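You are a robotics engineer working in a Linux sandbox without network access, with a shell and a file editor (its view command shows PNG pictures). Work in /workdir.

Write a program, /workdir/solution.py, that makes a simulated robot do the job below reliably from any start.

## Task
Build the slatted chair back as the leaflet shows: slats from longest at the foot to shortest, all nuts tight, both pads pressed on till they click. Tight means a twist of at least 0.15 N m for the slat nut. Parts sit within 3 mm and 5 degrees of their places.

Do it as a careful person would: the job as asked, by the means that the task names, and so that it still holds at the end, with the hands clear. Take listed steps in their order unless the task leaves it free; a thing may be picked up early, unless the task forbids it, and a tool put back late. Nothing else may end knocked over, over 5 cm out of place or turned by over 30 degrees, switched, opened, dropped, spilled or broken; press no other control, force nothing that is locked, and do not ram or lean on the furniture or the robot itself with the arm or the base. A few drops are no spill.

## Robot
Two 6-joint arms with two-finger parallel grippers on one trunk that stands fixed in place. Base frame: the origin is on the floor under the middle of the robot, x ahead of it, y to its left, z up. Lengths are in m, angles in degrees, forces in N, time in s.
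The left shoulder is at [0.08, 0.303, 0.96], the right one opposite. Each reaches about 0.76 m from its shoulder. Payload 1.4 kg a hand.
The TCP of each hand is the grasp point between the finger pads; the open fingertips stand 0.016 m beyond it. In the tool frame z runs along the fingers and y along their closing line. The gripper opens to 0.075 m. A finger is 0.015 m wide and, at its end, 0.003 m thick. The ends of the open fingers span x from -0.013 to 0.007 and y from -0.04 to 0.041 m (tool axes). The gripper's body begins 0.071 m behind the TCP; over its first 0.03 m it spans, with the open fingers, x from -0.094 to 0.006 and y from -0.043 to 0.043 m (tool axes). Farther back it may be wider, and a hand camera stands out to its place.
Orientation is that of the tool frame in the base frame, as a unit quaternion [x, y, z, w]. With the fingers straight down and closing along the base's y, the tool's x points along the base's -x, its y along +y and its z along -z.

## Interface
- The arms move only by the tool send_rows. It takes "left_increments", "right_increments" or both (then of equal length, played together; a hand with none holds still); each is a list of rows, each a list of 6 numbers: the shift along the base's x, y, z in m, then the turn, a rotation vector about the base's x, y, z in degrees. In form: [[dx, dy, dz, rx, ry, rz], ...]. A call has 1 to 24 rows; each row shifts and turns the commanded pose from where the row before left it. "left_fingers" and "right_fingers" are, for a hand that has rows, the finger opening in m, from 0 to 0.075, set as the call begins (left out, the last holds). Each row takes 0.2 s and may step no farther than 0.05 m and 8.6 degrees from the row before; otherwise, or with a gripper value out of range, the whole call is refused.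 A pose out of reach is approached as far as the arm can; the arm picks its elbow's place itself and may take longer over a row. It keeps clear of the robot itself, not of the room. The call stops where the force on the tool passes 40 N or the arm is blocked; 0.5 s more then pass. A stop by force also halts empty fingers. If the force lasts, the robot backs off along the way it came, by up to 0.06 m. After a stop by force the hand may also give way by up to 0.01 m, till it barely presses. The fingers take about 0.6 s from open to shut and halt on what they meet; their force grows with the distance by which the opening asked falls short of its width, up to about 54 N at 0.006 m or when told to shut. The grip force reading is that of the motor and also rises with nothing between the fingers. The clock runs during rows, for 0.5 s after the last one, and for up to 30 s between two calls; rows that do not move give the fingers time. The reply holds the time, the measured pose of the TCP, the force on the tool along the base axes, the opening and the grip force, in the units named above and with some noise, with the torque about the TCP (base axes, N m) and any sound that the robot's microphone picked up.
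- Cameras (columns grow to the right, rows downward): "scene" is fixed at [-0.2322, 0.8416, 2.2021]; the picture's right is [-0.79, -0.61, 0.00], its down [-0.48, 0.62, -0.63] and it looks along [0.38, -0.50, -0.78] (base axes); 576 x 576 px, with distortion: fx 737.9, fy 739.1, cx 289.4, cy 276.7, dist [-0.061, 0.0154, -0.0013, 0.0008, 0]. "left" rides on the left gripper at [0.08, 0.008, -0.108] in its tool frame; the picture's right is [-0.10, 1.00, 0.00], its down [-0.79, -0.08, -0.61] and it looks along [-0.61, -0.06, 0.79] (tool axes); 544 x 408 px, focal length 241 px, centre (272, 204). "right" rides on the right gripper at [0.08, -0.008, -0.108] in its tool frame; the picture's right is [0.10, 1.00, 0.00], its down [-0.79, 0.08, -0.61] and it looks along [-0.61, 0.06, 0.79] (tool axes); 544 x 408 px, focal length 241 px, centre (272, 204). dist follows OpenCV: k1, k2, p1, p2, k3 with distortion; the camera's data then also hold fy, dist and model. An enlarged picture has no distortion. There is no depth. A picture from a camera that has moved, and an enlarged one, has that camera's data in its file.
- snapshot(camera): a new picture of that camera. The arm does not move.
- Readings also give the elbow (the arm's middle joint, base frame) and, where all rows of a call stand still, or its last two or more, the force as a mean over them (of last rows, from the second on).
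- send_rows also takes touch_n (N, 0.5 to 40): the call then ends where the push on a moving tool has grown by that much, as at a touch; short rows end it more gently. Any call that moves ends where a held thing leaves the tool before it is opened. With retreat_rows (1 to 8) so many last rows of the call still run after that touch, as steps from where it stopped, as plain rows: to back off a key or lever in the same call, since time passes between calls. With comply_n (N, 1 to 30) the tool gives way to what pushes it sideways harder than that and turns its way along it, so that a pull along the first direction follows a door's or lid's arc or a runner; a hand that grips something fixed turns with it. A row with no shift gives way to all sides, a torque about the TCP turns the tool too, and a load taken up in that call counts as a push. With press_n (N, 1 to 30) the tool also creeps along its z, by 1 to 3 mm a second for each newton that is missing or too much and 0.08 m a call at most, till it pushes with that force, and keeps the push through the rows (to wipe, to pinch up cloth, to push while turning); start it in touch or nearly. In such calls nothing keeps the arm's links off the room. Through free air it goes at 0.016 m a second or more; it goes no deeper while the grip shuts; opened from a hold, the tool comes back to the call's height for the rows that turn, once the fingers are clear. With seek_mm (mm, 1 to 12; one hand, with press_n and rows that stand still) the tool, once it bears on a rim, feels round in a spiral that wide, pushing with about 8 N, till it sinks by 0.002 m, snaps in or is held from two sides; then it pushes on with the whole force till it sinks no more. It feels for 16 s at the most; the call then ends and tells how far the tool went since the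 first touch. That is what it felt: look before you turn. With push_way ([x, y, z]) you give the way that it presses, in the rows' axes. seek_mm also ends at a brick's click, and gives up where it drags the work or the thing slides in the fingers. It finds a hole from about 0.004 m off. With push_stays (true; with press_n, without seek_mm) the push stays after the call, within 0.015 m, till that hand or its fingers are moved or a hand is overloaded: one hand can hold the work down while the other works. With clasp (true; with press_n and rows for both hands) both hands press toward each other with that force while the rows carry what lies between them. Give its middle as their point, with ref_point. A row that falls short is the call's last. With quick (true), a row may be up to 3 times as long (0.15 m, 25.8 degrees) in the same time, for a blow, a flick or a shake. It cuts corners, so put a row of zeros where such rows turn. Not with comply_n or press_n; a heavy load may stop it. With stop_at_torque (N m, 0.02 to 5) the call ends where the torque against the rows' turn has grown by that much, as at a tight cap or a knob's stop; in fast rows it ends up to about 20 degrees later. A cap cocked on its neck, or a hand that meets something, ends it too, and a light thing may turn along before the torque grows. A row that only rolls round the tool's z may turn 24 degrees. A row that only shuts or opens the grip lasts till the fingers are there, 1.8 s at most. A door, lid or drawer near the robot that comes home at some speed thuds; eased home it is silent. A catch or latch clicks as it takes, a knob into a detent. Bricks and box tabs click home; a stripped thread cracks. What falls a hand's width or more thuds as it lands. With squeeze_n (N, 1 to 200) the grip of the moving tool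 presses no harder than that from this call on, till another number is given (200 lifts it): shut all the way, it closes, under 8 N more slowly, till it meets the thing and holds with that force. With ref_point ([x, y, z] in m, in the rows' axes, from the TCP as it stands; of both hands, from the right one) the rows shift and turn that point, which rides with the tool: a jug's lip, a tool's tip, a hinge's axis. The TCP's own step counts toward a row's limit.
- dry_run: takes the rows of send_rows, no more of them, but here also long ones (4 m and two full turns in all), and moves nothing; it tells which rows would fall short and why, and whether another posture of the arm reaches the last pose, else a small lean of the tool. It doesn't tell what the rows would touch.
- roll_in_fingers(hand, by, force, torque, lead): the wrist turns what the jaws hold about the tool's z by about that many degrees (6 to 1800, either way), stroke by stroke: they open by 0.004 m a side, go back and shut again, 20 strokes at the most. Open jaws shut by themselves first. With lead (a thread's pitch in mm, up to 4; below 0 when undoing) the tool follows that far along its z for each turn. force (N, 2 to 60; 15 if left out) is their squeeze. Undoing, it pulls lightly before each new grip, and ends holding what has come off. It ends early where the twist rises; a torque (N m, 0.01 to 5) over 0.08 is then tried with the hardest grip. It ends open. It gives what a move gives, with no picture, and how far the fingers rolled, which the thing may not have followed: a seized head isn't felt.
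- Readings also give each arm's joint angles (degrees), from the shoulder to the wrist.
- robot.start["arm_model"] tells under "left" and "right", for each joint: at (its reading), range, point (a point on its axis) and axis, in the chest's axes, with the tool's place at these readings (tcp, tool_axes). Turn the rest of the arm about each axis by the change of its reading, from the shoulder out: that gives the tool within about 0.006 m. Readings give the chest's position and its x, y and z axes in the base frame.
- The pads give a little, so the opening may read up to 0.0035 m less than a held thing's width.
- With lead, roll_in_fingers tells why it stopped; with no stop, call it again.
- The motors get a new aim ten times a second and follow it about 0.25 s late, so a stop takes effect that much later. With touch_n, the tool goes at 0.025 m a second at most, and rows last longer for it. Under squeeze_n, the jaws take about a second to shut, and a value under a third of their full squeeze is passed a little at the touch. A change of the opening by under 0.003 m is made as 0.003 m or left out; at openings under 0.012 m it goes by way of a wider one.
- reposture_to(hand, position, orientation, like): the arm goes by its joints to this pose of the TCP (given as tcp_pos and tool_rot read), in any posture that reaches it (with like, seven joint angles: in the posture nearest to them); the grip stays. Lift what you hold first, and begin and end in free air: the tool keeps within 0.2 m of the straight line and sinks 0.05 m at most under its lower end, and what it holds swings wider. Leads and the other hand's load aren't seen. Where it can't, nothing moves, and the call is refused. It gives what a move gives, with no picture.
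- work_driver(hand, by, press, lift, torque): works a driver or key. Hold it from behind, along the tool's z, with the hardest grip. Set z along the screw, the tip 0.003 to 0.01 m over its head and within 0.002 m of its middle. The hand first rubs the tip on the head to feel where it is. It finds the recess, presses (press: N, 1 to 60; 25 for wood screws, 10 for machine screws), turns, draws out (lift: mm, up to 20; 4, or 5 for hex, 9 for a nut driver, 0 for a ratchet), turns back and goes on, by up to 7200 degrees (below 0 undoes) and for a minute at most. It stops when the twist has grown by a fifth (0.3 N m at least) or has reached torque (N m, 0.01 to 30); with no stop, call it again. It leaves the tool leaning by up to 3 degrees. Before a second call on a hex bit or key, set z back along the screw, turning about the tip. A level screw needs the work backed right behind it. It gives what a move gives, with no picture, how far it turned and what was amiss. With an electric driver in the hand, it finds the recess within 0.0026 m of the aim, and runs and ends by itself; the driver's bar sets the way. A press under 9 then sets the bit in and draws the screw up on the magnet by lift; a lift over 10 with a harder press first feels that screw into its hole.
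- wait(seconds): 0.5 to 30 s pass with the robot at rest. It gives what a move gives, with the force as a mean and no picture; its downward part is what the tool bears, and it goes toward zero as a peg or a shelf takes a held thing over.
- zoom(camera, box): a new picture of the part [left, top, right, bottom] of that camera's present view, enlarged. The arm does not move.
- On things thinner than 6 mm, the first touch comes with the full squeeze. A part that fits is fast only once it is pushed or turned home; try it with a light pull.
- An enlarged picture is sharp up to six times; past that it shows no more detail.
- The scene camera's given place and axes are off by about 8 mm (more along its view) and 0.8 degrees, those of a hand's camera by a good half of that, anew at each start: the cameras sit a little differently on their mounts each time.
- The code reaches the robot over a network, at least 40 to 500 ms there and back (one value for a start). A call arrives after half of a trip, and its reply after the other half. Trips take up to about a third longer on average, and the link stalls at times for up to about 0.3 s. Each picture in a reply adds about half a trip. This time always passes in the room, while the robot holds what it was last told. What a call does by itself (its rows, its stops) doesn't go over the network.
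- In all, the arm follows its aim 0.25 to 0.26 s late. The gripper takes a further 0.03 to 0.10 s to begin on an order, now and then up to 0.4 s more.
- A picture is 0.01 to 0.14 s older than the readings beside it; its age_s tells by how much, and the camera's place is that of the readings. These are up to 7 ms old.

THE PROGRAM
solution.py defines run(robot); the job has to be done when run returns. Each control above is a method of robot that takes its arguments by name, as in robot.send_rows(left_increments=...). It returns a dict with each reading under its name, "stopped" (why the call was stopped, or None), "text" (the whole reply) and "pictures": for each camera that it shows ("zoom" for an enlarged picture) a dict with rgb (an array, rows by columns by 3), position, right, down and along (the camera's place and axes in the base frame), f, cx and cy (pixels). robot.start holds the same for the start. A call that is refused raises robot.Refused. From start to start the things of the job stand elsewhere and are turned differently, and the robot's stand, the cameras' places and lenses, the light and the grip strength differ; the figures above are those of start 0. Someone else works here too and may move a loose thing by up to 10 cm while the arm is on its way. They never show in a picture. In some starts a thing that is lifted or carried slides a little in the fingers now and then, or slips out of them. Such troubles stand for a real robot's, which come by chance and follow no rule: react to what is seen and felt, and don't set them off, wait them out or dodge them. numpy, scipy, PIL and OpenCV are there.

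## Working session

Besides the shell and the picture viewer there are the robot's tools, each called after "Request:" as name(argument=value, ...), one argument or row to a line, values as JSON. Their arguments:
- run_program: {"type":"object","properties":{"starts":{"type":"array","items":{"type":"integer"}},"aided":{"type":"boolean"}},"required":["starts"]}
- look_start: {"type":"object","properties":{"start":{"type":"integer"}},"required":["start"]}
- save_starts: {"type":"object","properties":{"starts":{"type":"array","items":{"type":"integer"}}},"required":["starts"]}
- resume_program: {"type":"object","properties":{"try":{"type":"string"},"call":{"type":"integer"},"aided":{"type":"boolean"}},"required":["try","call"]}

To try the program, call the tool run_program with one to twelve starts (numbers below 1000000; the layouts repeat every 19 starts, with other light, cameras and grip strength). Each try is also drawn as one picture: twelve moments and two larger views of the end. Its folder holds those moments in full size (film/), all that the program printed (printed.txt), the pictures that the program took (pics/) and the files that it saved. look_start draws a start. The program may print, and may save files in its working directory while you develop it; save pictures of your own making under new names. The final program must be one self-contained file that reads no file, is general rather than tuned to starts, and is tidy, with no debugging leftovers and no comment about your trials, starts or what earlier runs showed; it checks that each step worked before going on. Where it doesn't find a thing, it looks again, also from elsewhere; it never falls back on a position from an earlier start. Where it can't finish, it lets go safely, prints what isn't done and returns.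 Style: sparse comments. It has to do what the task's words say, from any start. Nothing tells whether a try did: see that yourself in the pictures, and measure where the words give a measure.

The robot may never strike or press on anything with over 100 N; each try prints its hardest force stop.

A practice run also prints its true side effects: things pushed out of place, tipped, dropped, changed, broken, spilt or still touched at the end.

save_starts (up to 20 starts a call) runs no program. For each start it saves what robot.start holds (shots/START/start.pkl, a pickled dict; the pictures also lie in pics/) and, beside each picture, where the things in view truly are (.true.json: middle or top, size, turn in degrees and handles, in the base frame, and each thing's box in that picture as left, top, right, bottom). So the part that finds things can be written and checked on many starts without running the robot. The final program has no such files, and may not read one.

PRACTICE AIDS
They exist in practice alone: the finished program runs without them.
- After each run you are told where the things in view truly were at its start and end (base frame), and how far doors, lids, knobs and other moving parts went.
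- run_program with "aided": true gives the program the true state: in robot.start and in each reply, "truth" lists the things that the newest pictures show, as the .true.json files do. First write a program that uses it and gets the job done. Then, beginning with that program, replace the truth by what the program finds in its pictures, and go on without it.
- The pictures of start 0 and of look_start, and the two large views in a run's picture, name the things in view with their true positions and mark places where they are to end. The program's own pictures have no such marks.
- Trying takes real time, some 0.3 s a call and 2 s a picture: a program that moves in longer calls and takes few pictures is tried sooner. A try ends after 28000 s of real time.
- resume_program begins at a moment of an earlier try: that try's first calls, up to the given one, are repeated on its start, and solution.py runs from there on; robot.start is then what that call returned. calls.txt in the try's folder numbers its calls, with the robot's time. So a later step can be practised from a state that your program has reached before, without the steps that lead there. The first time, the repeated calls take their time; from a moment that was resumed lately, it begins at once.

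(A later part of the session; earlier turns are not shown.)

```bash
cd /workdir; ls; wc -l src/*.py dev/*.py
```

```text
dev
pics
runs
shots
solution.py
src
start0
tmp
    84 src/a_math.py
   197 src/b_shapes.py
   191 src/c_vision.py
   242 src/d_arm.py
   152 src/e_parts.py
   158 src/f_job.py
   244 src/g_job.py
     9 dev/build.py
    18 dev/cal12.py
    88 dev/drv.py
    41 dev/e1.py
    13 dev/e10.py
    25 dev/e2.py
    42 dev/e3.py
    56 dev/e4.py
    51 dev/e5.py
     5 dev/e6.py
     6 dev/e7.py
    11 dev/e8.py
    24 dev/e9.py
    36 dev/errfit.py
    33 dev/errfit2.py
    34 dev/errfit3.py
    21 dev/fake.py
    43 dev/fitfinger.py
    41 dev/fitparts.py
    49 dev/fitparts2.py
    28 dev/fitspine.py
    49 dev/kin.py
    74 dev/lib.py
    57 dev/lib0.py
    15 dev/rec.py
    29 dev/rp.py
    90 dev/sfm.py
    12 dev/util.py
   207 dev/vis.py
  2475 total
```

```bash
cd /workdir; cat src/a_math.py src/b_shapes.py
```

```text
import itertools
from dataclasses import dataclass

import cv2
import numpy as np
from scipy.spatial import ConvexHull
from scipy.spatial.transform import Rotation

MM = 1e-3
DEG = np.pi / 180
UP = np.array([0., 0., 1.])


def rot(v):
    return cv2.Rodrigues(np.array(v, float))[0]


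def rotvec(R):
    return Rotation.from_matrix(R).as_rotvec()


def unit(v):
    return v / (np.linalg.norm(v, axis=-1, keepdims=True) + 1e-12)


def pose(R=np.eye(3), p=(0, 0, 0)):
    T = np.eye(4)
    T[:3, :3], T[:3, 3] = R, p
    return T


def shift(x=0, y=0, z=0):
    return pose(p=np.array([x, y, z]) * MM)


def turn(x=0, y=0, z=0):
    return pose(rot(np.array([x, y, z]) * DEG))


def inv(T):
    return pose(T[:3, :3].T, -T[:3, :3].T @ T[:3, 3])


def move(T, P):
    return P @ T[:3, :3].T + T[:3, 3]


def nudge(T, x):
    """T shifted by x[:3] and turned about its own origin by x[3:], both in the parent's axes."""
    return pose(rot(x[3:6]) @ T[:3, :3], T[:3, 3] + x[:3])


def gap(A, B):
    """The nudge that takes B to A."""
    return np.r_[A[:3, 3] - B[:3, 3], rotvec(A[:3, :3] @ B[:3, :3].T)]


def norm(v):
    return float(np.linalg.norm(v))


def heading(T):
    return np.arctan2(T[1, 0] - T[0, 1], T[0, 0] + T[1, 1]) / DEG


def slope(T):
    return np.arccos(np.clip(T[2, 2], -1, 1)) / DEG


def level(T):
    return pose(p=T[:3, 3]) @ turn(z=heading(T))


def down(yaw=0, tilt=0, lean=0):
    """Fingers down; tilt swings their tips forward, lean along the closing line."""
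    return turn(z=yaw) @ turn(x=lean) @ turn(y=180 - tilt)


def spread(R, mm, deg):
    """Covariance of a pose from its deviations along the axes R."""
    B = np.kron(np.eye(2), R[:3, :3])
    return B @ np.diag(np.r_[np.ones(3) * mm * MM, np.ones(3) * deg * DEG] ** 2) @ B.T


def ring(w, h, r, z, at=(0, 0), n=5):
    """A rounded rectangle, anticlockwise."""
    a = (np.arange(4)[:, None] + np.linspace(0, 1, n)).ravel() * np.pi / 2
    corners = np.repeat([[1, 1], [-1, 1], [-1, -1], [1, -1]], n, 0) * [w / 2 - r, h / 2 - r]
    return np.c_[corners + r * np.c_[np.cos(a), np.sin(a)] + at, np.full(4 * n, z)]


def circle(r, z, at=(0, 0), n=20, lobes=0):
    a = np.arange(n) * 2 * np.pi / n
    r = r - lobes * np.cos(8 * a)
    return np.c_[r * np.cos(a) + at[0], r * np.sin(a) + at[1], np.full(n, z)]


class Shape:
    """The edges of a thing and the convex solids that hide them; built in mm, kept in m."""
    NONE, OUTLINE, CREASE, CORNER = range(4)

    def __init__(self, step):
        self.step, self.rows, self.solids, self.holes = step, [], [], []

    def edge(self, a, b, n1, n2, kind, through=-1, step=None):
        n = max(1, int(norm(b - a) / (step or self.step) + .3))
        for t in (np.arange(n) + .5) / n:
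            self.rows.append(np.r_[(a + t * (b - a)) * MM, unit(b - a), n1, n2, kind, through])

    def loft(self, rings, kinds, sides=True, step=None, solid=True):
        R = np.array(rings, float)
        E = np.roll(R, -1, 1) - R
        N = unit(np.cross(E[:-1] + E[1:], R[1:] - R[:-1]))
        for i, kind in enumerate(kinds):
            for j in range(R.shape[1] if kind else 0):
                below = N[i - 1, j] if i else UP if kind == self.CORNER else -UP
                self.edge(R[i, j], R[i, j] + E[i, j], N[i, j] if i < len(N) else UP, below, kind, step=step)
        for i, j in np.ndindex(N.shape[:2] if sides else 0):
            if norm(R[i + 1, j] - R[i, j]) > 3:
                self.edge(R[i, j], R[i + 1, j], N[i, j], N[i, j - 1], self.OUTLINE)
        if solid:
            self.solid(R.reshape(-1, 3))

    def solid(self, points):
        self.solids.append(np.unique(ConvexHull(points * MM).equations.round(6), axis=0))

    def hole(self, top, bottom=None):
        N = unit(np.cross(UP, np.roll(top, -1, 0) - top))
        for j in range(len(top)):
            self.edge(top[j - 1], top[j], UP, N[j - 1], self.CREASE, -2)
            if bottom is not None:
                self.edge(bottom[j - 1], bottom[j], N[j - 1], -UP, self.OUTLINE, len(self.holes))
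        if bottom is not None:
            self.holes.append((top * MM, N, bottom[0, 2] * MM))

    def finish(self, inside=(), outside=()):
        """inside and outside are points that have, and have not, the thing's colour."""
        A = np.array(self.rows)
        self.P, self.D, self.N1, self.N2 = A[:, :3], A[:, 3:6], A[:, 6:9], A[:, 9:12]
        self.kind, self.through = A[:, 12], A[:, 13]
        self.inside, self.outside = np.array(inside) * MM, np.array(outside) * MM
        return self

    def hides(self, eye, P, grow=-.3):
        hidden = np.zeros(len(P), bool)
        for planes in self.solids:
            rate = (eye - P) @ planes[:, :3].T
            t = (grow * MM - P @ planes[:, :3].T - planes[:, 3]) / np.where(np.abs(rate) < 1e-9, 1e-9, rate)
            hidden |= np.where(rate < -1e-9, t, 0).max(1).clip(0) < np.where(rate >= -1e-9, t, 1).min(1).clip(None, 1)
        for hole in self.holes:
            hidden &= ~(self.through_hole(hole, eye, P, grow / 2) & self.through_hole(hole, eye, P, grow / 2, True))
        return hidden

    @staticmethod
    def through_hole(hole, eye, P, margin, lower=False):
        """Whether the rays from P to the eye pass the hole's upper or lower mouth."""
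        top, N, bottom = hole
        rise = np.maximum((bottom if lower else top[0, 2]) - P[:, 2:], 0)
        mouth = P + (eye - P) * rise / (eye - P)[:, 2:]
        return ((mouth[:, None] - top) * N).sum(2).min(1) > margin * MM

    def touches(self, P, grow):
        return any(((P @ planes[:, :3].T + planes[:, 3]).max(1) < grow * MM).any() for planes in self.solids)

    def visible(self, eye):
        ray = unit(eye - self.P)
        a, b = (ray * self.N1).sum(1), (ray * self.N2).sum(1)
        seen = np.where(self.kind == self.CORNER, np.minimum(a, b) > .05,
                        (a * b < 0) | ((self.kind == self.CREASE) & (np.minimum(a, b) > 0)))
        plain = np.where(seen & (self.through == -1))[0]
        seen[plain] = ~self.hides(eye, self.P[plain])
        for k, hole in enumerate(self.holes):
            i = np.where(seen & (self.through == k))[0]
            seen[i] = self.through_hole(hole, eye, self.P[i], .5)
        return seen


POSTS = -88.5 + 80 * np.arange(4)
BAR_TOP, POST_TOP, STUD_TOP, FOOT_TOP = 16, 35.2, 49.3, 10
BUFFER_HEIGHT, SLAT_HEIGHT, KEY_FOOT, KEY_TOP, KEY_AT = 12, 6.6, 18.3, 28, 75


def spine_shape():
    s = Shape(2)
    s.loft([ring(309.8, 56.3, 20, z, (26.6, 0), 7) for z in (0, BAR_TOP)], [s.NONE, s.CREASE], False, 4)
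    s.loft([ring(56, 100.3, 10, z, (-153.5, 0)) for z in (0, FOOT_TOP)], [s.NONE, s.CREASE], False, 4)
    for y in (-33, 0, 33):
        s.hole(circle(4.35, FOOT_TOP, (-158.5, y), 10))
    for x in POSTS:
        s.loft([ring(19.8, 13.8, 2, BAR_TOP, (x, 0), 3), ring(19.8, 13.8, 2, POST_TOP - 1, (x, 0), 3),
                ring(17.8, 11.8, 1, POST_TOP, (x, 0), 3)], [s.CORNER, s.CREASE, s.CREASE])
        s.loft([circle(r, z, (x, 0), 12) for r, z in ((2.73, POST_TOP), (2.73, STUD_TOP - 1), (1.83, STUD_TOP))],
               [s.NONE, s.OUTLINE, s.CREASE])
    inside = [(x, 20, BAR_TOP) for x in POSTS + [40, 40, 40, 22]] + [(x, 41, FOOT_TOP) for x in (-172, -136)] + [(174, 6, BAR_TOP)]
    outside = [(x, 42, 8) for x in POSTS + 40] + [(194, 8, 8), (-194, 30, 5), (-153, 63, 5), (-113, 44, 5)]
    return s.finish(*(np.vstack([points, np.array(points) * [1, -1, 1]]) for points in (inside, outside)))


def buffer_shape():
    s = Shape(1.5)
    s.loft([ring(36.1, 32.1, 4.75, z) for z in (0, 11.6)], [s.OUTLINE, s.CREASE])
    s.hole(ring(21.7, 15.5, 1, 11.6, n=2), ring(21.5, 15.4, 1, 0, n=2))
    return s.finish(ring(29, 24, 6, 12, n=3), ring(54, 50, 16, 6, n=3))


def nut_shape():
    s = Shape(1.5)
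    s.loft([circle(r, z, n=48, lobes=.64) for r, z in ((12.8, 4.7), (12.8, 13.44), (12.24, 14))],
           [s.OUTLINE, s.CREASE, s.CREASE], False, solid=False)
    s.solid(np.vstack([circle(12.2, z) for z in (4.7, 13.4)]))
    s.hole(circle(4, 14, n=14))
    s.hole(circle(3.5, 13.4, n=14))
    return s.finish(circle(8, 14, n=12), circle(22, 9, n=12))


def pad_shape():
    s = Shape(2.5)
    rings = [ring(70, 47.9, 15.2, 0), ring(74, 52.5, 17.3, 13.6)]
    for a in np.radians([0, 25, 50, 70, 90]):
        inset = 9.8 * (1 - np.cos(a))
        rings.append(ring(74 - 2 * inset, 52.5 - 2 * inset, 17.3 - .8 * inset, 18.5 + 10.5 * np.sin(a)))
    s.loft(rings, [s.OUTLINE, s.CREASE] + [s.OUTLINE] * 5)
    return s.finish(np.vstack([ring(58, 38, 14, 26, n=3), circle(5, 29, n=6)]), ring(100, 78, 30, 14, n=3))


def bow(x):
    """How far a slat has risen at x from its middle."""
    return 15.3 * (np.maximum(np.abs(x) - 31, 0) / 100) ** 2


def slat_shape(length, keys):
    s, end = Shape(4), length / 2 - 12.8
    quarter = np.array([(x, 20) for x in np.linspace(0, end, 9)[:-1]]
                       + [(end + 12.8 * np.sin(a), 7.2 + 12.8 * np.cos(a)) for a in np.linspace(0, np.pi / 2, 5)])
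    half = np.vstack([quarter, quarter[:0:-1] * [1, -1]])
    rim = np.vstack([half, -half])[::-1]
    rim = np.c_[rim, bow(rim[:, 0])]
    for a, b in zip(rim, np.roll(rim, -1, 0)):
        x = (a[0] + b[0]) / 2
        out, top = unit(np.cross(b - a, UP)), unit(np.array([bow(x - .5) - bow(x + .5), 0, 1]))
        s.edge(a + SLAT_HEIGHT * UP, b + SLAT_HEIGHT * UP, top, out, s.CREASE, -2)
        s.edge(a, b, out, -top, s.OUTLINE, -2)
    for low, high in itertools.pairwise(np.array([-1, -.55, -.2, .2, .55, 1]) * length / 2):
        s.solid(np.array([(x, y, bow(x) + z) for x in (low, high) for y in (-20, 20) for z in (0, SLAT_HEIGHT)]))
    s.step = 1.5
    s.hole(ring(15, 20.9, 1, SLAT_HEIGHT, n=2), ring(15, 20.9, 1, 0, n=2))
    for x in keys:
        s.loft([ring(39.2, 31.7, 2, z, (x, 0), 2) for z in (5, KEY_FOOT)], [s.NONE, s.CREASE], False)
        s.loft([ring(23.8, 10, 1.5, KEY_FOOT, (x, 0), 2), ring(23.8, 10, 1.5, KEY_TOP - 1.5, (x, 0), 2),
                ring(20.8, 7, 1, KEY_TOP, (x, 0), 2)], [s.CORNER, s.CREASE, s.CREASE])
    on = lambda xs: [(way * x, y, bow(x) + SLAT_HEIGHT) for x in xs for way in (-1, 1) for y in (-6, 6)]
    return s.finish(on([20, 40, length / 2 - 9]), on([length / 2 + 10]))


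def finger_pieces(width):
    """The convex pieces of both fingers in the tool frame, each as two rings."""
    sections = ((-71, -60, 11, 3, 31), (-45, -50, 11, 3, 17.9), (-14.4, -29.2, 8.1, 0, 6.9), (16, -6, 6.1, 0, 2.74))
    pieces = []
    for side in (-1, 1):
        rings = [np.array([(x, side * (width / 2 + y), z) for x, y in ((x0, y0), (x1, y0), (x1, y1), (x0, y1))])[::side]
                 for z, x0, x1, y0, y1 in sections]
        pieces += itertools.pairwise(rings)
    return pieces


def hand_points(width):
    """Points on the fingers, the body and the camera's case, in the tool frame."""
    rings = [a + t * (b - a) for a, b in finger_pieces(width) for t in np.linspace(0, 1, 9)]
    rings += [(r + np.roll(r, 1, 0)) / 2 for r in rings]
    hull = [(x, y, -71) for x in range(-94, 7, 10) for y in range(-44, 45, 11)]
    case = [(x, y, -92) for x in range(60, 101, 10) for y in range(-30, 31, 10)]
    return np.vstack(rings + [hull, case]) * MM


def fingers_shape(width):
    s = Shape(1.5)
    for k, rings in enumerate(finger_pieces(width)):
        s.loft(rings, [s.NONE, s.OUTLINE if k % 3 == 2 else s.NONE])
    return s.finish()
```

```bash
cd /workdir; cat src/c_vision.py src/d_arm.py
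```

```text
def ramp(x, a, b):
    return np.clip((x - a) / (b - a), 0, 1)


class View:
    """One picture, with the camera's true pose as far as it is known."""

    def __init__(self, picture, arm):
        self.rgb = np.asarray(picture['rgb']).astype(np.float32)
        self.f, self.centre = picture['f'], np.array([picture['cx'], picture['cy']]) - .5
        self.size = np.array(self.rgb.shape[1::-1])
        self.smooth = cv2.GaussianBlur(np.sqrt(self.rgb + 4), (0, 0), .8)
        self.T, self.q, self.play = arm.camera(), arm.q, arm.play
        self.cover(arm.eye, arm.width, arm.eye_doubt)

    def cover(self, eye, width, margin):
        """Mask the gripper's body and, unless margin is None, its fingers."""
        self.mask = np.zeros(self.rgb.shape[:2], np.uint8)
        for rings in finger_pieces(width) if margin is not None else []:
            outline = cv2.convexHull(self.project(move(inv(eye), np.vstack(rings) * MM)).round().astype(np.int32))
            cv2.fillConvexPoly(self.mask, outline, 1)
            cv2.polylines(self.mask, [outline], True, 1, int(2 * margin * self.f / 130 + 3))
        self.mask[max(0, int(self.centre[1] + .33 * self.f)):] = 1

    def sort_colours(self, wood):
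        """Rate each pixel against the table's colour; returns that colour as this picture shows it."""
        logs = np.log(cv2.GaussianBlur(self.rgb, (0, 0), .7) + 4)
        tint = np.dstack([logs[..., 2] - logs[..., 0], logs[..., 1] - logs[..., 0], logs[..., 1]])
        bright = tint[(self.mask == 0) & (tint[..., 2] > np.percentile(tint[..., 2], 50))]
        for width in (.2, .1):
            like = bright[(np.abs(bright[:, :2] - wood[:2]) < width).all(1)]
            if len(like) > 3000:
                wood = np.median(like, 0)
        cool, green, light = np.moveaxis(tint - wood, 2, 0)
        self.colour = {
            'grey': ramp(cool, .1, .22) * ramp(green - .5 * cool, .2, .1) * ramp(cool, .75, .6) * ramp(light, -1, -.7),
            'teal': ramp(green, .35, .55) * ramp(cool - green, .45, .3) * ramp(cool - green, -.15, -.03),
            'black': ramp(light, -.6, -1.1) * ramp(cool, -.3, -.1) * ramp(green, .5, .35),
            'board': ramp(cool, -.18, -.3),
            'table': ramp(np.abs(cool), .25, .15) * ramp(green, .2, .1) * ramp(light, -1.8, -1.4)}
        return wood

    def project(self, P):
        return self.f * P[..., :2] / np.maximum(P[..., 2:], 1e-3) + self.centre

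    def free(self, uv, margin=3):
        inside = ((uv >= margin) & (uv < self.size - 1 - margin)).all(-1)
        ij = np.clip(uv, 0, self.size - 1).round().astype(int)
        return inside & (self.mask[ij[..., 1], ij[..., 0]] == 0)

    def sample(self, uv, image=None):
        uv = uv.astype(np.float32)
        return cv2.remap(self.smooth if image is None else image, uv[..., 0], uv[..., 1], cv2.INTER_LINEAR,
                         borderMode=cv2.BORDER_REPLICATE)

    def probe(self, colour, P):
        """How much the world points P have this colour, and which of them are in sight."""
        uv = self.project(move(inv(self.T), P))
        return self.sample(uv.reshape(-1, uv.shape[-2], 2), self.colour[colour]).reshape(uv.shape[:-1]), self.free(uv, 1)

    @staticmethod
    def strength(step):
        grey = step.mean(-1)
        return np.sqrt(grey ** 2 + 3 * ((step - grey[..., None]) ** 2).sum(-1))

    def steps_across(self, uv, normal, reach, keep=4):
        """The strongest steps in colour along each normal: their offsets in pixels and their strengths."""
        line = uv[:, None] + np.arange(-reach - 1, reach + 2)[:, None] * normal[:, None]
        along = normal[:, None, ::-1] * [1, -1]
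        colours = sum(self.sample(line + t * along) for t in (-1.5, 0, 1.5)) / 3
        g = self.strength(colours[:, 2:] - colours[:, :-2]) * self.free(line[:, 1:-1], 1)
        before, here, after = g[:, :-2], g[:, 1:-1], g[:, 2:]
        peak = np.where((here >= before) & (here > after) & (before > 0) & (after > 0), here, 0)
        fine = np.clip(.5 * (before - after) / np.minimum(before - 2 * here + after, -1e-6), -.5, .5)
        k = np.argsort(-peak, 1)[:, :keep]
        return k + 1 - reach + np.take_along_axis(fine, k, 1), np.take_along_axis(peak, k, 1)

    def hidden(self, P, others, grow=1):
        hidden = np.zeros(len(P), bool)
        for shape, T in others:
            hidden[~hidden] = shape.hides(move(inv(T), self.T[:3, 3]), move(inv(T), P[~hidden]), grow)
        return hidden

    def edges(self, shape, T, others=()):
        """The edge points in sight of a shape at T: their indices, pixels, normals and pixels per mm."""
        C = inv(self.T) @ T
        i = np.where(shape.visible(inv(C)[:3, 3]))[0]
        P = move(C, shape.P[i])
        uv, scale = self.project(P), self.f * MM / np.maximum(P[:, 2], .02)
        along = self.project(P + shape.D[i] @ C[:3, :3].T * MM) - uv
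        ok = self.free(uv) & (P[:, 2] > .02) & (np.linalg.norm(along, axis=1) > .2 * scale)
        ok[ok] = ~self.hidden(move(T, shape.P[i[ok]]), others)
        return i[ok], uv[ok], unit(along[ok])[:, ::-1] * [1, -1], scale[ok]


@dataclass
class Fit:
    T: np.ndarray
    information: np.ndarray
    score: float
    count: int


def fit(views, shape, T, prior, others=(), reaches=(3, 2, 1)):
    """Lay a shape's edges onto the pictures, starting from the pose T, whose covariance is prior."""
    guess, weight = T, np.linalg.inv(prior)
    for reach in reaches:
        found = []
        for view in views:
            i, uv, normal, scale = view.edges(shape, T, others)
            if len(i) > 2:
                offset, g = view.steps_across(uv, normal, int(min(60, 3 + 1.3 * reach * scale.max())))
                g = g ** 2 / (g ** 2 + .25 ** 2) * np.sqrt(g / (g.max(1, keepdims=True) + 1e-6))
                found.append((view, i, normal, (uv * normal).sum(1)[:, None] + offset, g, scale))
        if not found:
            return Fit(guess, np.zeros((6, 6)), 0, 0)
        for width in reach * np.array([.6, .5, .4, .35, .3, .25]):
            H, b, hits = np.zeros((6, 6)), np.zeros(6), []
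            for view, i, normal, target, g, scale in found:
                world = move(T, shape.P[i])
                P = move(inv(view.T), world)
                miss = target - (view.project(P) * normal).sum(1)[:, None]
                w = g * np.exp(-.5 * (miss / np.hypot(width * scale, .6)[:, None]) ** 2)
                w /= w.sum(1, keepdims=True) + .15
                G = np.c_[normal, -(normal * P[:, :2]).sum(1) / P[:, 2]] * (view.f / P[:, 2:]) @ view.T[:3, :3].T
                J = np.c_[G, np.cross(world - T[:3, 3], G)]
                trust = .25 / (np.hypot(.15 * scale, .4) ** 2 + (.3 * width * scale) ** 2)
                H += (J.T * (trust * w.sum(1))) @ J
                b += J.T @ (trust * (w * miss).sum(1))
                hits.append(w.sum(1))
            T = nudge(T, np.linalg.solve(H + weight, b - weight @ gap(T, guess)))
    hits = np.concatenate(hits)
    return Fit(T, H, float(hits.mean()), len(hits))


def slide(view, shape, poses, reach, others=()):
    """Slide each pose across the picture by up to reach mm onto the edges there; best first."""
    found = []
    for T in poses:
        i, uv, normal, scale = view.edges(shape, T, others)
        if len(i) < 12:
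            continue
        some = np.linspace(0, len(i) - 1, min(len(i), 160)).astype(int)
        scale = np.median(scale)
        pitch = max(1., .6 * scale, reach * scale / 16)
        span = int(reach * scale / pitch) + 1
        shifts = np.mgrid[-span:span + 1, -span:span + 1].reshape(2, -1).T * pitch
        uv, step = uv[some] + shifts[:, None], max(1.2, .8 * pitch) * normal[some]
        g = view.strength(view.sample(uv + step) - view.sample(uv - step)) ** 2
        score = np.where(view.free(uv, 1), g / (g + .8 ** 2), .2).mean(1)
        found.append((score.max(), pose(p=view.T[:3, :2] @ shifts[np.argmax(score)] * MM / scale) @ T))
    return [T for _, T in sorted(found, key=lambda entry: -entry[0])]


def colour_match(view, kind, T, others=()):
    """How well the colours in and round a thing at T agree with it, from 0 to 1."""
    shares = []
    for points, wanted in ((kind.shape.inside, 1), (kind.shape.outside, 0)):
        P = move(T, points)
        value, seen = view.probe(kind.colour, P)
        seen &= ~view.hidden(P, others)
        shares.append(1 - np.abs(value[seen] - wanted).mean() if seen.sum() > 1 else .7)
    return min(shares[0], shares[1] + .15)


def patches(view, kind, table, most):
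    """Poses on the table at which a patch of the right colour and outline lies."""
    cell = 2 if kind.size[0] < 100 else 3
    grid = np.mgrid[160:760:cell, -800:800:cell] * MM
    value, seen = view.probe(kind.colour, np.dstack([*grid, np.full(grid[0].shape, table + kind.middle * MM)]))
    value, seen = value * seen, seen.astype(np.float32)
    half = int(norm(kind.size) / 2 + 14) // cell
    x, y = np.mgrid[-half:half + 1, -half:half + 1] * cell
    scores, yaws = [], np.arange(0, min(kind.period, 180), 45 if kind.size[0] < 40 else 15 if kind.size[0] < 100 else 4)
    for yaw in yaws * DEG:
        beyond = np.maximum(np.abs(x * np.cos(yaw) + y * np.sin(yaw)) - kind.size[0] / 2,
                            np.abs(y * np.cos(yaw) - x * np.sin(yaw)) - kind.size[1] / 2)
        means = []
        for zone in (beyond < -2, (beyond > 5) & (beyond < 13)):
            kernel = zone.astype(np.float32) / zone.sum()
            means.append(cv2.filter2D(value, -1, kernel) / np.maximum(cv2.filter2D(seen, -1, kernel), .7))
        scores.append(means[0] - means[1])
    best, which, poses = np.max(scores, 0), np.argmax(scores, 0), []
    while len(poses) < most and best.max() > .25:
        i, j = np.unravel_index(np.argmax(best), best.shape)
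        poses.append(pose(p=[*grid[:, i, j], table + kind.rest * MM]) @ turn(z=yaws[which[i, j]]))
        apart = move(inv(poses[-1]), np.dstack([*grid, grid[0]]))[..., :2] / MM
        best[(np.abs(apart) < .75 * np.array(kind.size)).all(2)] = 0
    return poses


class Trouble(Exception):
    """A step did not work."""


class Chain:
    """The arm as its motors read it."""

    def __init__(self, start, hand):
        model, chest = start['arm_model'][hand], np.round(start['chest position'], 3)
        self.used = [j for j, axis in enumerate(model['axis']) if np.any(axis)]
        self.at = np.radians(model['at'])[self.used]
        self.low, self.high = np.radians(model['range'])[self.used].T
        self.point = np.array(model['point'])[self.used] + chest
        self.axis = unit(np.array(model['axis'])[self.used])
        self.tool = pose(Rotation.from_matrix(np.array(model['tool_axes']).T).as_matrix(), model['tcp'] + chest)

    def forward(self, q, jacobian=False):
        R, t, points, axes = np.eye(3), np.zeros(3), [], []
        for p, a, angle in zip(self.point, self.axis, q - self.at):
            points.append(R @ p + t)
            axes.append(R @ a)
            R = R @ rot(a * angle)
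            t = points[-1] - R @ p
        T = pose(R, t) @ self.tool
        return (T, np.c_[np.cross(axes, T[:3, 3] - points), axes].T) if jacobian else T

    def solve(self, T, q):
        for k in range(20):
            F, J = self.forward(q, True)
            e = gap(T, F)
            if np.abs(e).max() < 1e-6:
                return q
            d = J.T @ np.linalg.solve(J @ J.T + 1e-7 * np.eye(6), e)
            q = q + d * min(1, .6 / np.abs(d).max())
            if q[2] < 20 * DEG and k > 4:
                break
            q[2] = max(q[2], 20 * DEG)
        return None


class Arm:
    BASE, JOINTS, MOUNT, SLACK = (slice(k, k + 6) for k in range(0, 24, 6))
    USUAL = np.r_[np.zeros(18), np.array([.12, 0, 0, 0, .12, .12]) * DEG]
    SPREAD = np.r_[[8 * MM] * 3, [1 * DEG] * 3, [2.5 * DEG] * 6, [5 * MM] * 3, [.6 * DEG] * 3,
                   np.array([.06, .02, .02, .03, .06, .06]) * DEG]

    def __init__(self, link, name):
        self.link, self.name, self.chain = link, name, Chain(link.reply, name)
        self.side = 1 if name == 'left' else -1
        self.mount = shift(80, 8 * self.side, -108) @ turn(z=5.6 * self.side) @ turn(y=-37.74) @ turn(z=90)
        self.eye, self.eye_doubt = self.mount.copy(), 8
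        self.errors, self.wood = self.USUAL.copy(), np.array([-.25, -.07, 5.])
        self.q, self.aim = self.chain.at.copy(), self.chain.at.copy()
        self.play, self.way = np.zeros(6), np.zeros(6)
        self.bias, self.lag = np.zeros(6), np.array([.27, 1.1, .6, .55, .55, .5]) * DEG
        self.doubt = np.tile(np.diag([.3, .25]) ** 2, (6, 1, 1))
        self.held = self.grip = None
        self.astray = False
        self.read(link.reply)

    def read(self, reply):
        def value(key):
            return np.array(reply[f'{self.name}_{key}'])
        self.note(pose(Rotation.from_quat(value('tool_rot')).as_matrix(), value('tcp_pos')),
                  np.radians(value('joint angles'))[self.chain.used], .06)
        self.width = float(value('gripper_width')) / MM
        self.force = np.array(reply.get(f'{self.name}_mean force', value('ft_force')))

    def note(self, T, q, trust):
        """Take the joint angles from the read pose T and the rough angles q."""
        F, J = self.chain.forward(q, True)
        W = np.repeat([.1 * MM, .05 * DEG], 3) ** -2.
        q = q + np.linalg.solve((J.T * W) @ J + np.eye(6) / (trust * DEG) ** 2, J.T @ (W * gap(T, F)))
        self.q, self.play = q, np.clip(self.play + (q - self.q) / (.12 * DEG), -1, 1)

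    def camera(self, q=None, play=None, errors=None):
        q, play = (self.q, self.play) if q is None else (q, play)
        x = self.errors if errors is None else errors
        flange = self.chain.forward(q + x[self.JOINTS] - x[self.SLACK] * play)
        return nudge(np.eye(4), x[self.BASE]) @ flange @ self.mount @ nudge(np.eye(4), x[self.MOUNT])

    def tool(self, q=None):
        return self.camera(q, self.play) @ inv(self.eye)

    def joints(self, T, near=None, margin=0):
        """The motor angles that truly put the tool at T; None if it is out of reach."""
        x, chain = self.errors, self.chain
        flange = inv(nudge(np.eye(4), x[self.BASE])) @ T @ self.eye @ inv(self.mount @ nudge(np.eye(4), x[self.MOUNT]))
        offset = x[self.JOINTS] - x[self.SLACK] * self.play
        if near is None:
            dx, dy = (flange @ shift(z=-200))[:2, 3] - chain.point[0, :2]
            swing = np.arctan2(dy, dx) / DEG
            roll = (heading(flange @ turn(y=180)) - swing + 180) % 360 - 180
            if abs(roll) > 135 or np.hypot(dx, dy) > .6:
                return None
            near = np.radians([-swing * self.side, 45, 75, 60, 90, roll * self.side])
        q = chain.solve(flange, near + offset)
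        if q is None:
            return None
        q -= offset
        x, y, z = (chain.forward(q) @ shift(-38, 0, -86))[:3, 3]
        from_trunk = norm(np.maximum([x - .11, abs(y) - .41, z - .865], 0)) / MM
        low, high = np.maximum(chain.low / DEG + 1.5, [-90, -24, 27, -90, 0, -180]), np.minimum(chain.high / DEG - 1.5, 154)
        room = np.minimum(q / DEG - low, high - q / DEG) / [1, 1, 2, 1, 1, 1]
        return q if room.min() > margin and from_trunk > 130 + 2 * margin else None

    def effort(self, T, margin):
        """How awkward it is to hold the tool at T."""
        q = self.joints(T, margin=margin) if -.48 < T[2, 0] < .3 and abs(T[2, 1]) < .35 else None
        return np.inf if q is None else (q[5] / (130 * DEG)) ** 2 + (max(0, 55 - q[2] / DEG) / 25) ** 2

    def picture(self, call, **arguments):
        pictures = getattr(self.link.robot, call)(camera=self.name, **arguments)['pictures']
        picture = pictures['zoom' if call == 'zoom' else self.name]
        axes = Rotation.from_matrix(np.c_[picture['right'], picture['down'], picture['along']]).as_matrix()
        self.note(pose(axes, picture['position']) @ inv(self.mount), self.q, .3)
        return View(picture, self)

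    def snapshot(self):
        view = self.picture('snapshot')
        self.wood = view.sort_colours(self.wood)
        return view

    def zoom(self, wide, point, radius):
        P = move(inv(self.camera()), point)
        half = wide.size * np.clip(radius * MM * wide.f / max(P[2], .02) / wide.size[1], 1 / 12, 1 / 2.5)
        middle = np.clip(wide.project(P), half, wide.size - half)
        return self.picture('zoom', box=[int(v) for v in np.r_[middle - half, middle + half]])

    def look(self, point, radius):
        wide = self.snapshot()
        return [wide, self.zoom(wide, point, radius)]

    def send(self, aims, fingers=None, **options):
        frames = [self.chain.forward(q) for q in [self.aim, *aims]]
        rows = [(gap(B, A) / np.repeat([1, DEG], 3)).tolist() for A, B in itertools.pairwise(frames)]
        if fingers is not None:
            options[f'{self.name}_fingers'] = float(np.clip(fingers * MM, 0, .075))
        self.aim = np.array(aims[-1])
        reply = self.link.call('send_rows', **{f'{self.name}_increments': rows}, **options)
        if reply['stopped'] or 'out of reach' in reply['text']:
            self.forget()
            return False
        return True

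    def rest(self, rows=3, **options):
        return self.send([self.aim] * rows, **options)

    def steps(self, a, b, mm):
        e = gap(self.chain.forward(b), self.chain.forward(a))
        size = max(norm(e[:3]) / MM, norm(e[3:]) / DEG * 5, np.abs(b - a).max() / DEG * 3.5)
        n = max(1, int(np.ceil(size / mm)))
        return [a + (b - a) * (k + 1) / n for k in range(n)]

    def follow(self, path, speed=38, still=3, free=True, **options):
        """Run through the joint angles of path, aiming beyond them by as much as friction holds each joint back."""
        aims, last = [self.aim], self.q
        for q in path:
            moving = np.abs(q - last) > .03 * DEG
            self.way = np.where(moving, np.sign(q - last), self.way)
            ahead = self.bias + self.lag * self.way * np.where(moving, 1, .6)
            if np.abs(last + ahead - aims[-1]).max() > .6 * DEG:
                aims += self.steps(aims[-1], last + ahead, 38)
            aims += self.steps(aims[-1], q + ahead, speed)
            before, last = last, q
        aims = aims[1:] + aims[-1:] * still
        if not all(self.send(part, **options) for part in np.array_split(aims, (len(aims) + 23) // 24)):
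            return False
        if free and still > 1 and not self.astray:
            self.learn(before)
        return True

    def learn(self, before):
        """Update each joint's friction and sag from where it came to rest."""
        for j in np.where((self.q - before) * self.way > .1 * DEG)[0]:
            h, P = np.array([1, self.way[j]]), self.doubt[j] + np.diag([.04, .015]) ** 2
            gain = P @ h / (h @ P @ h + .2 ** 2)
            self.doubt[j] = P - np.outer(gain, h @ P)
            miss = self.aim[j] - self.q[j] - self.bias[j] - self.lag[j] * self.way[j]
            self.bias[j] += gain[0] * miss
            self.lag[j] = np.clip(self.lag[j] + gain[1] * miss, .1 * DEG, 3 * DEG)

    def forget(self):
        """The robot has changed its own aim."""
        self.aim, self.astray = self.q + self.bias, True

    def reset(self):
        """Give the robot a known aim again; only in free air."""
        self.aim, self.astray = self.q + self.bias, False
        T, like = self.chain.forward(self.aim), np.zeros(7)
        like[self.chain.used] = self.aim / DEG
        self.link.call('reposture_to', hand=self.name, position=T[:3, 3].tolist(), like=like.tolist(),
                       orientation=Rotation.from_matrix(T[:3, :3]).as_quat().tolist())

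    def line(self, start, T):
        """Joint angles along the straight line from the angles start to the pose T."""
        end = self.joints(T)
        if end is None:
            raise Trouble(f'the {self.name} hand does not reach')
        first, path = self.tool(start), []
        n = int(max(norm(T[:3, 3] - first[:3, 3]) / .075, np.abs(end - start).max() / (21 * DEG))) + 1
        for t in np.arange(1, n) / n:
            q = start + t * (end - start)
            straight = self.joints(pose(self.tool(q)[:3, :3], first[:3, 3] + t * (T - first)[:3, 3]), q)
            path.append(q if straight is None else straight)
        return path + [end]

    def go(self, *poses, **options):
        path = [self.q]
        for T in poses:
            path += self.line(path[-1], T)
        return self.follow(path[1:], **options)

    def trim(self, T, grip=np.eye(4), within=.4):
        """Bring the point grip of the tool over T with small turns of the wrist alone."""
        for _ in range(6):
            here = self.tool() @ grip
            e = gap(T, here)[[0, 1, 5]]
            if norm(e[:2]) < within * MM and abs(e[2]) < .7 * DEG:
                return
            J = np.array([gap(self.tool(self.q + 1e-3 * d) @ grip, here)[[0, 1, 5]] for d in np.eye(6)[3:]]).T / 1e-3
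            step = np.r_[0, 0, 0, np.clip(np.linalg.solve(J, e), -2 * DEG, 2 * DEG)]
            moving = np.abs(step) > np.array([1, 1, 1, .17 * within, .17 * within, .5]) * DEG
            way = np.sign(step)
            further = np.maximum(way * self.aim + np.clip(np.abs(step), .1 * DEG, .3 * DEG),
                                 way * (self.q + step + self.bias) + self.lag)
            self.way = np.where(moving, way, self.way)
            self.send([np.where(moving, way * further, self.aim)] * 3)


class Link:
    def __init__(self, robot):
        self.robot, self.reply = robot, robot.start
        self.arms = [Arm(self, name) for name in ('left', 'right')]

    def call(self, name, **arguments):
        self.reply = getattr(self.robot, name)(**arguments)
        for arm in self.arms:
            arm.read(self.reply)
        return self.reply
```

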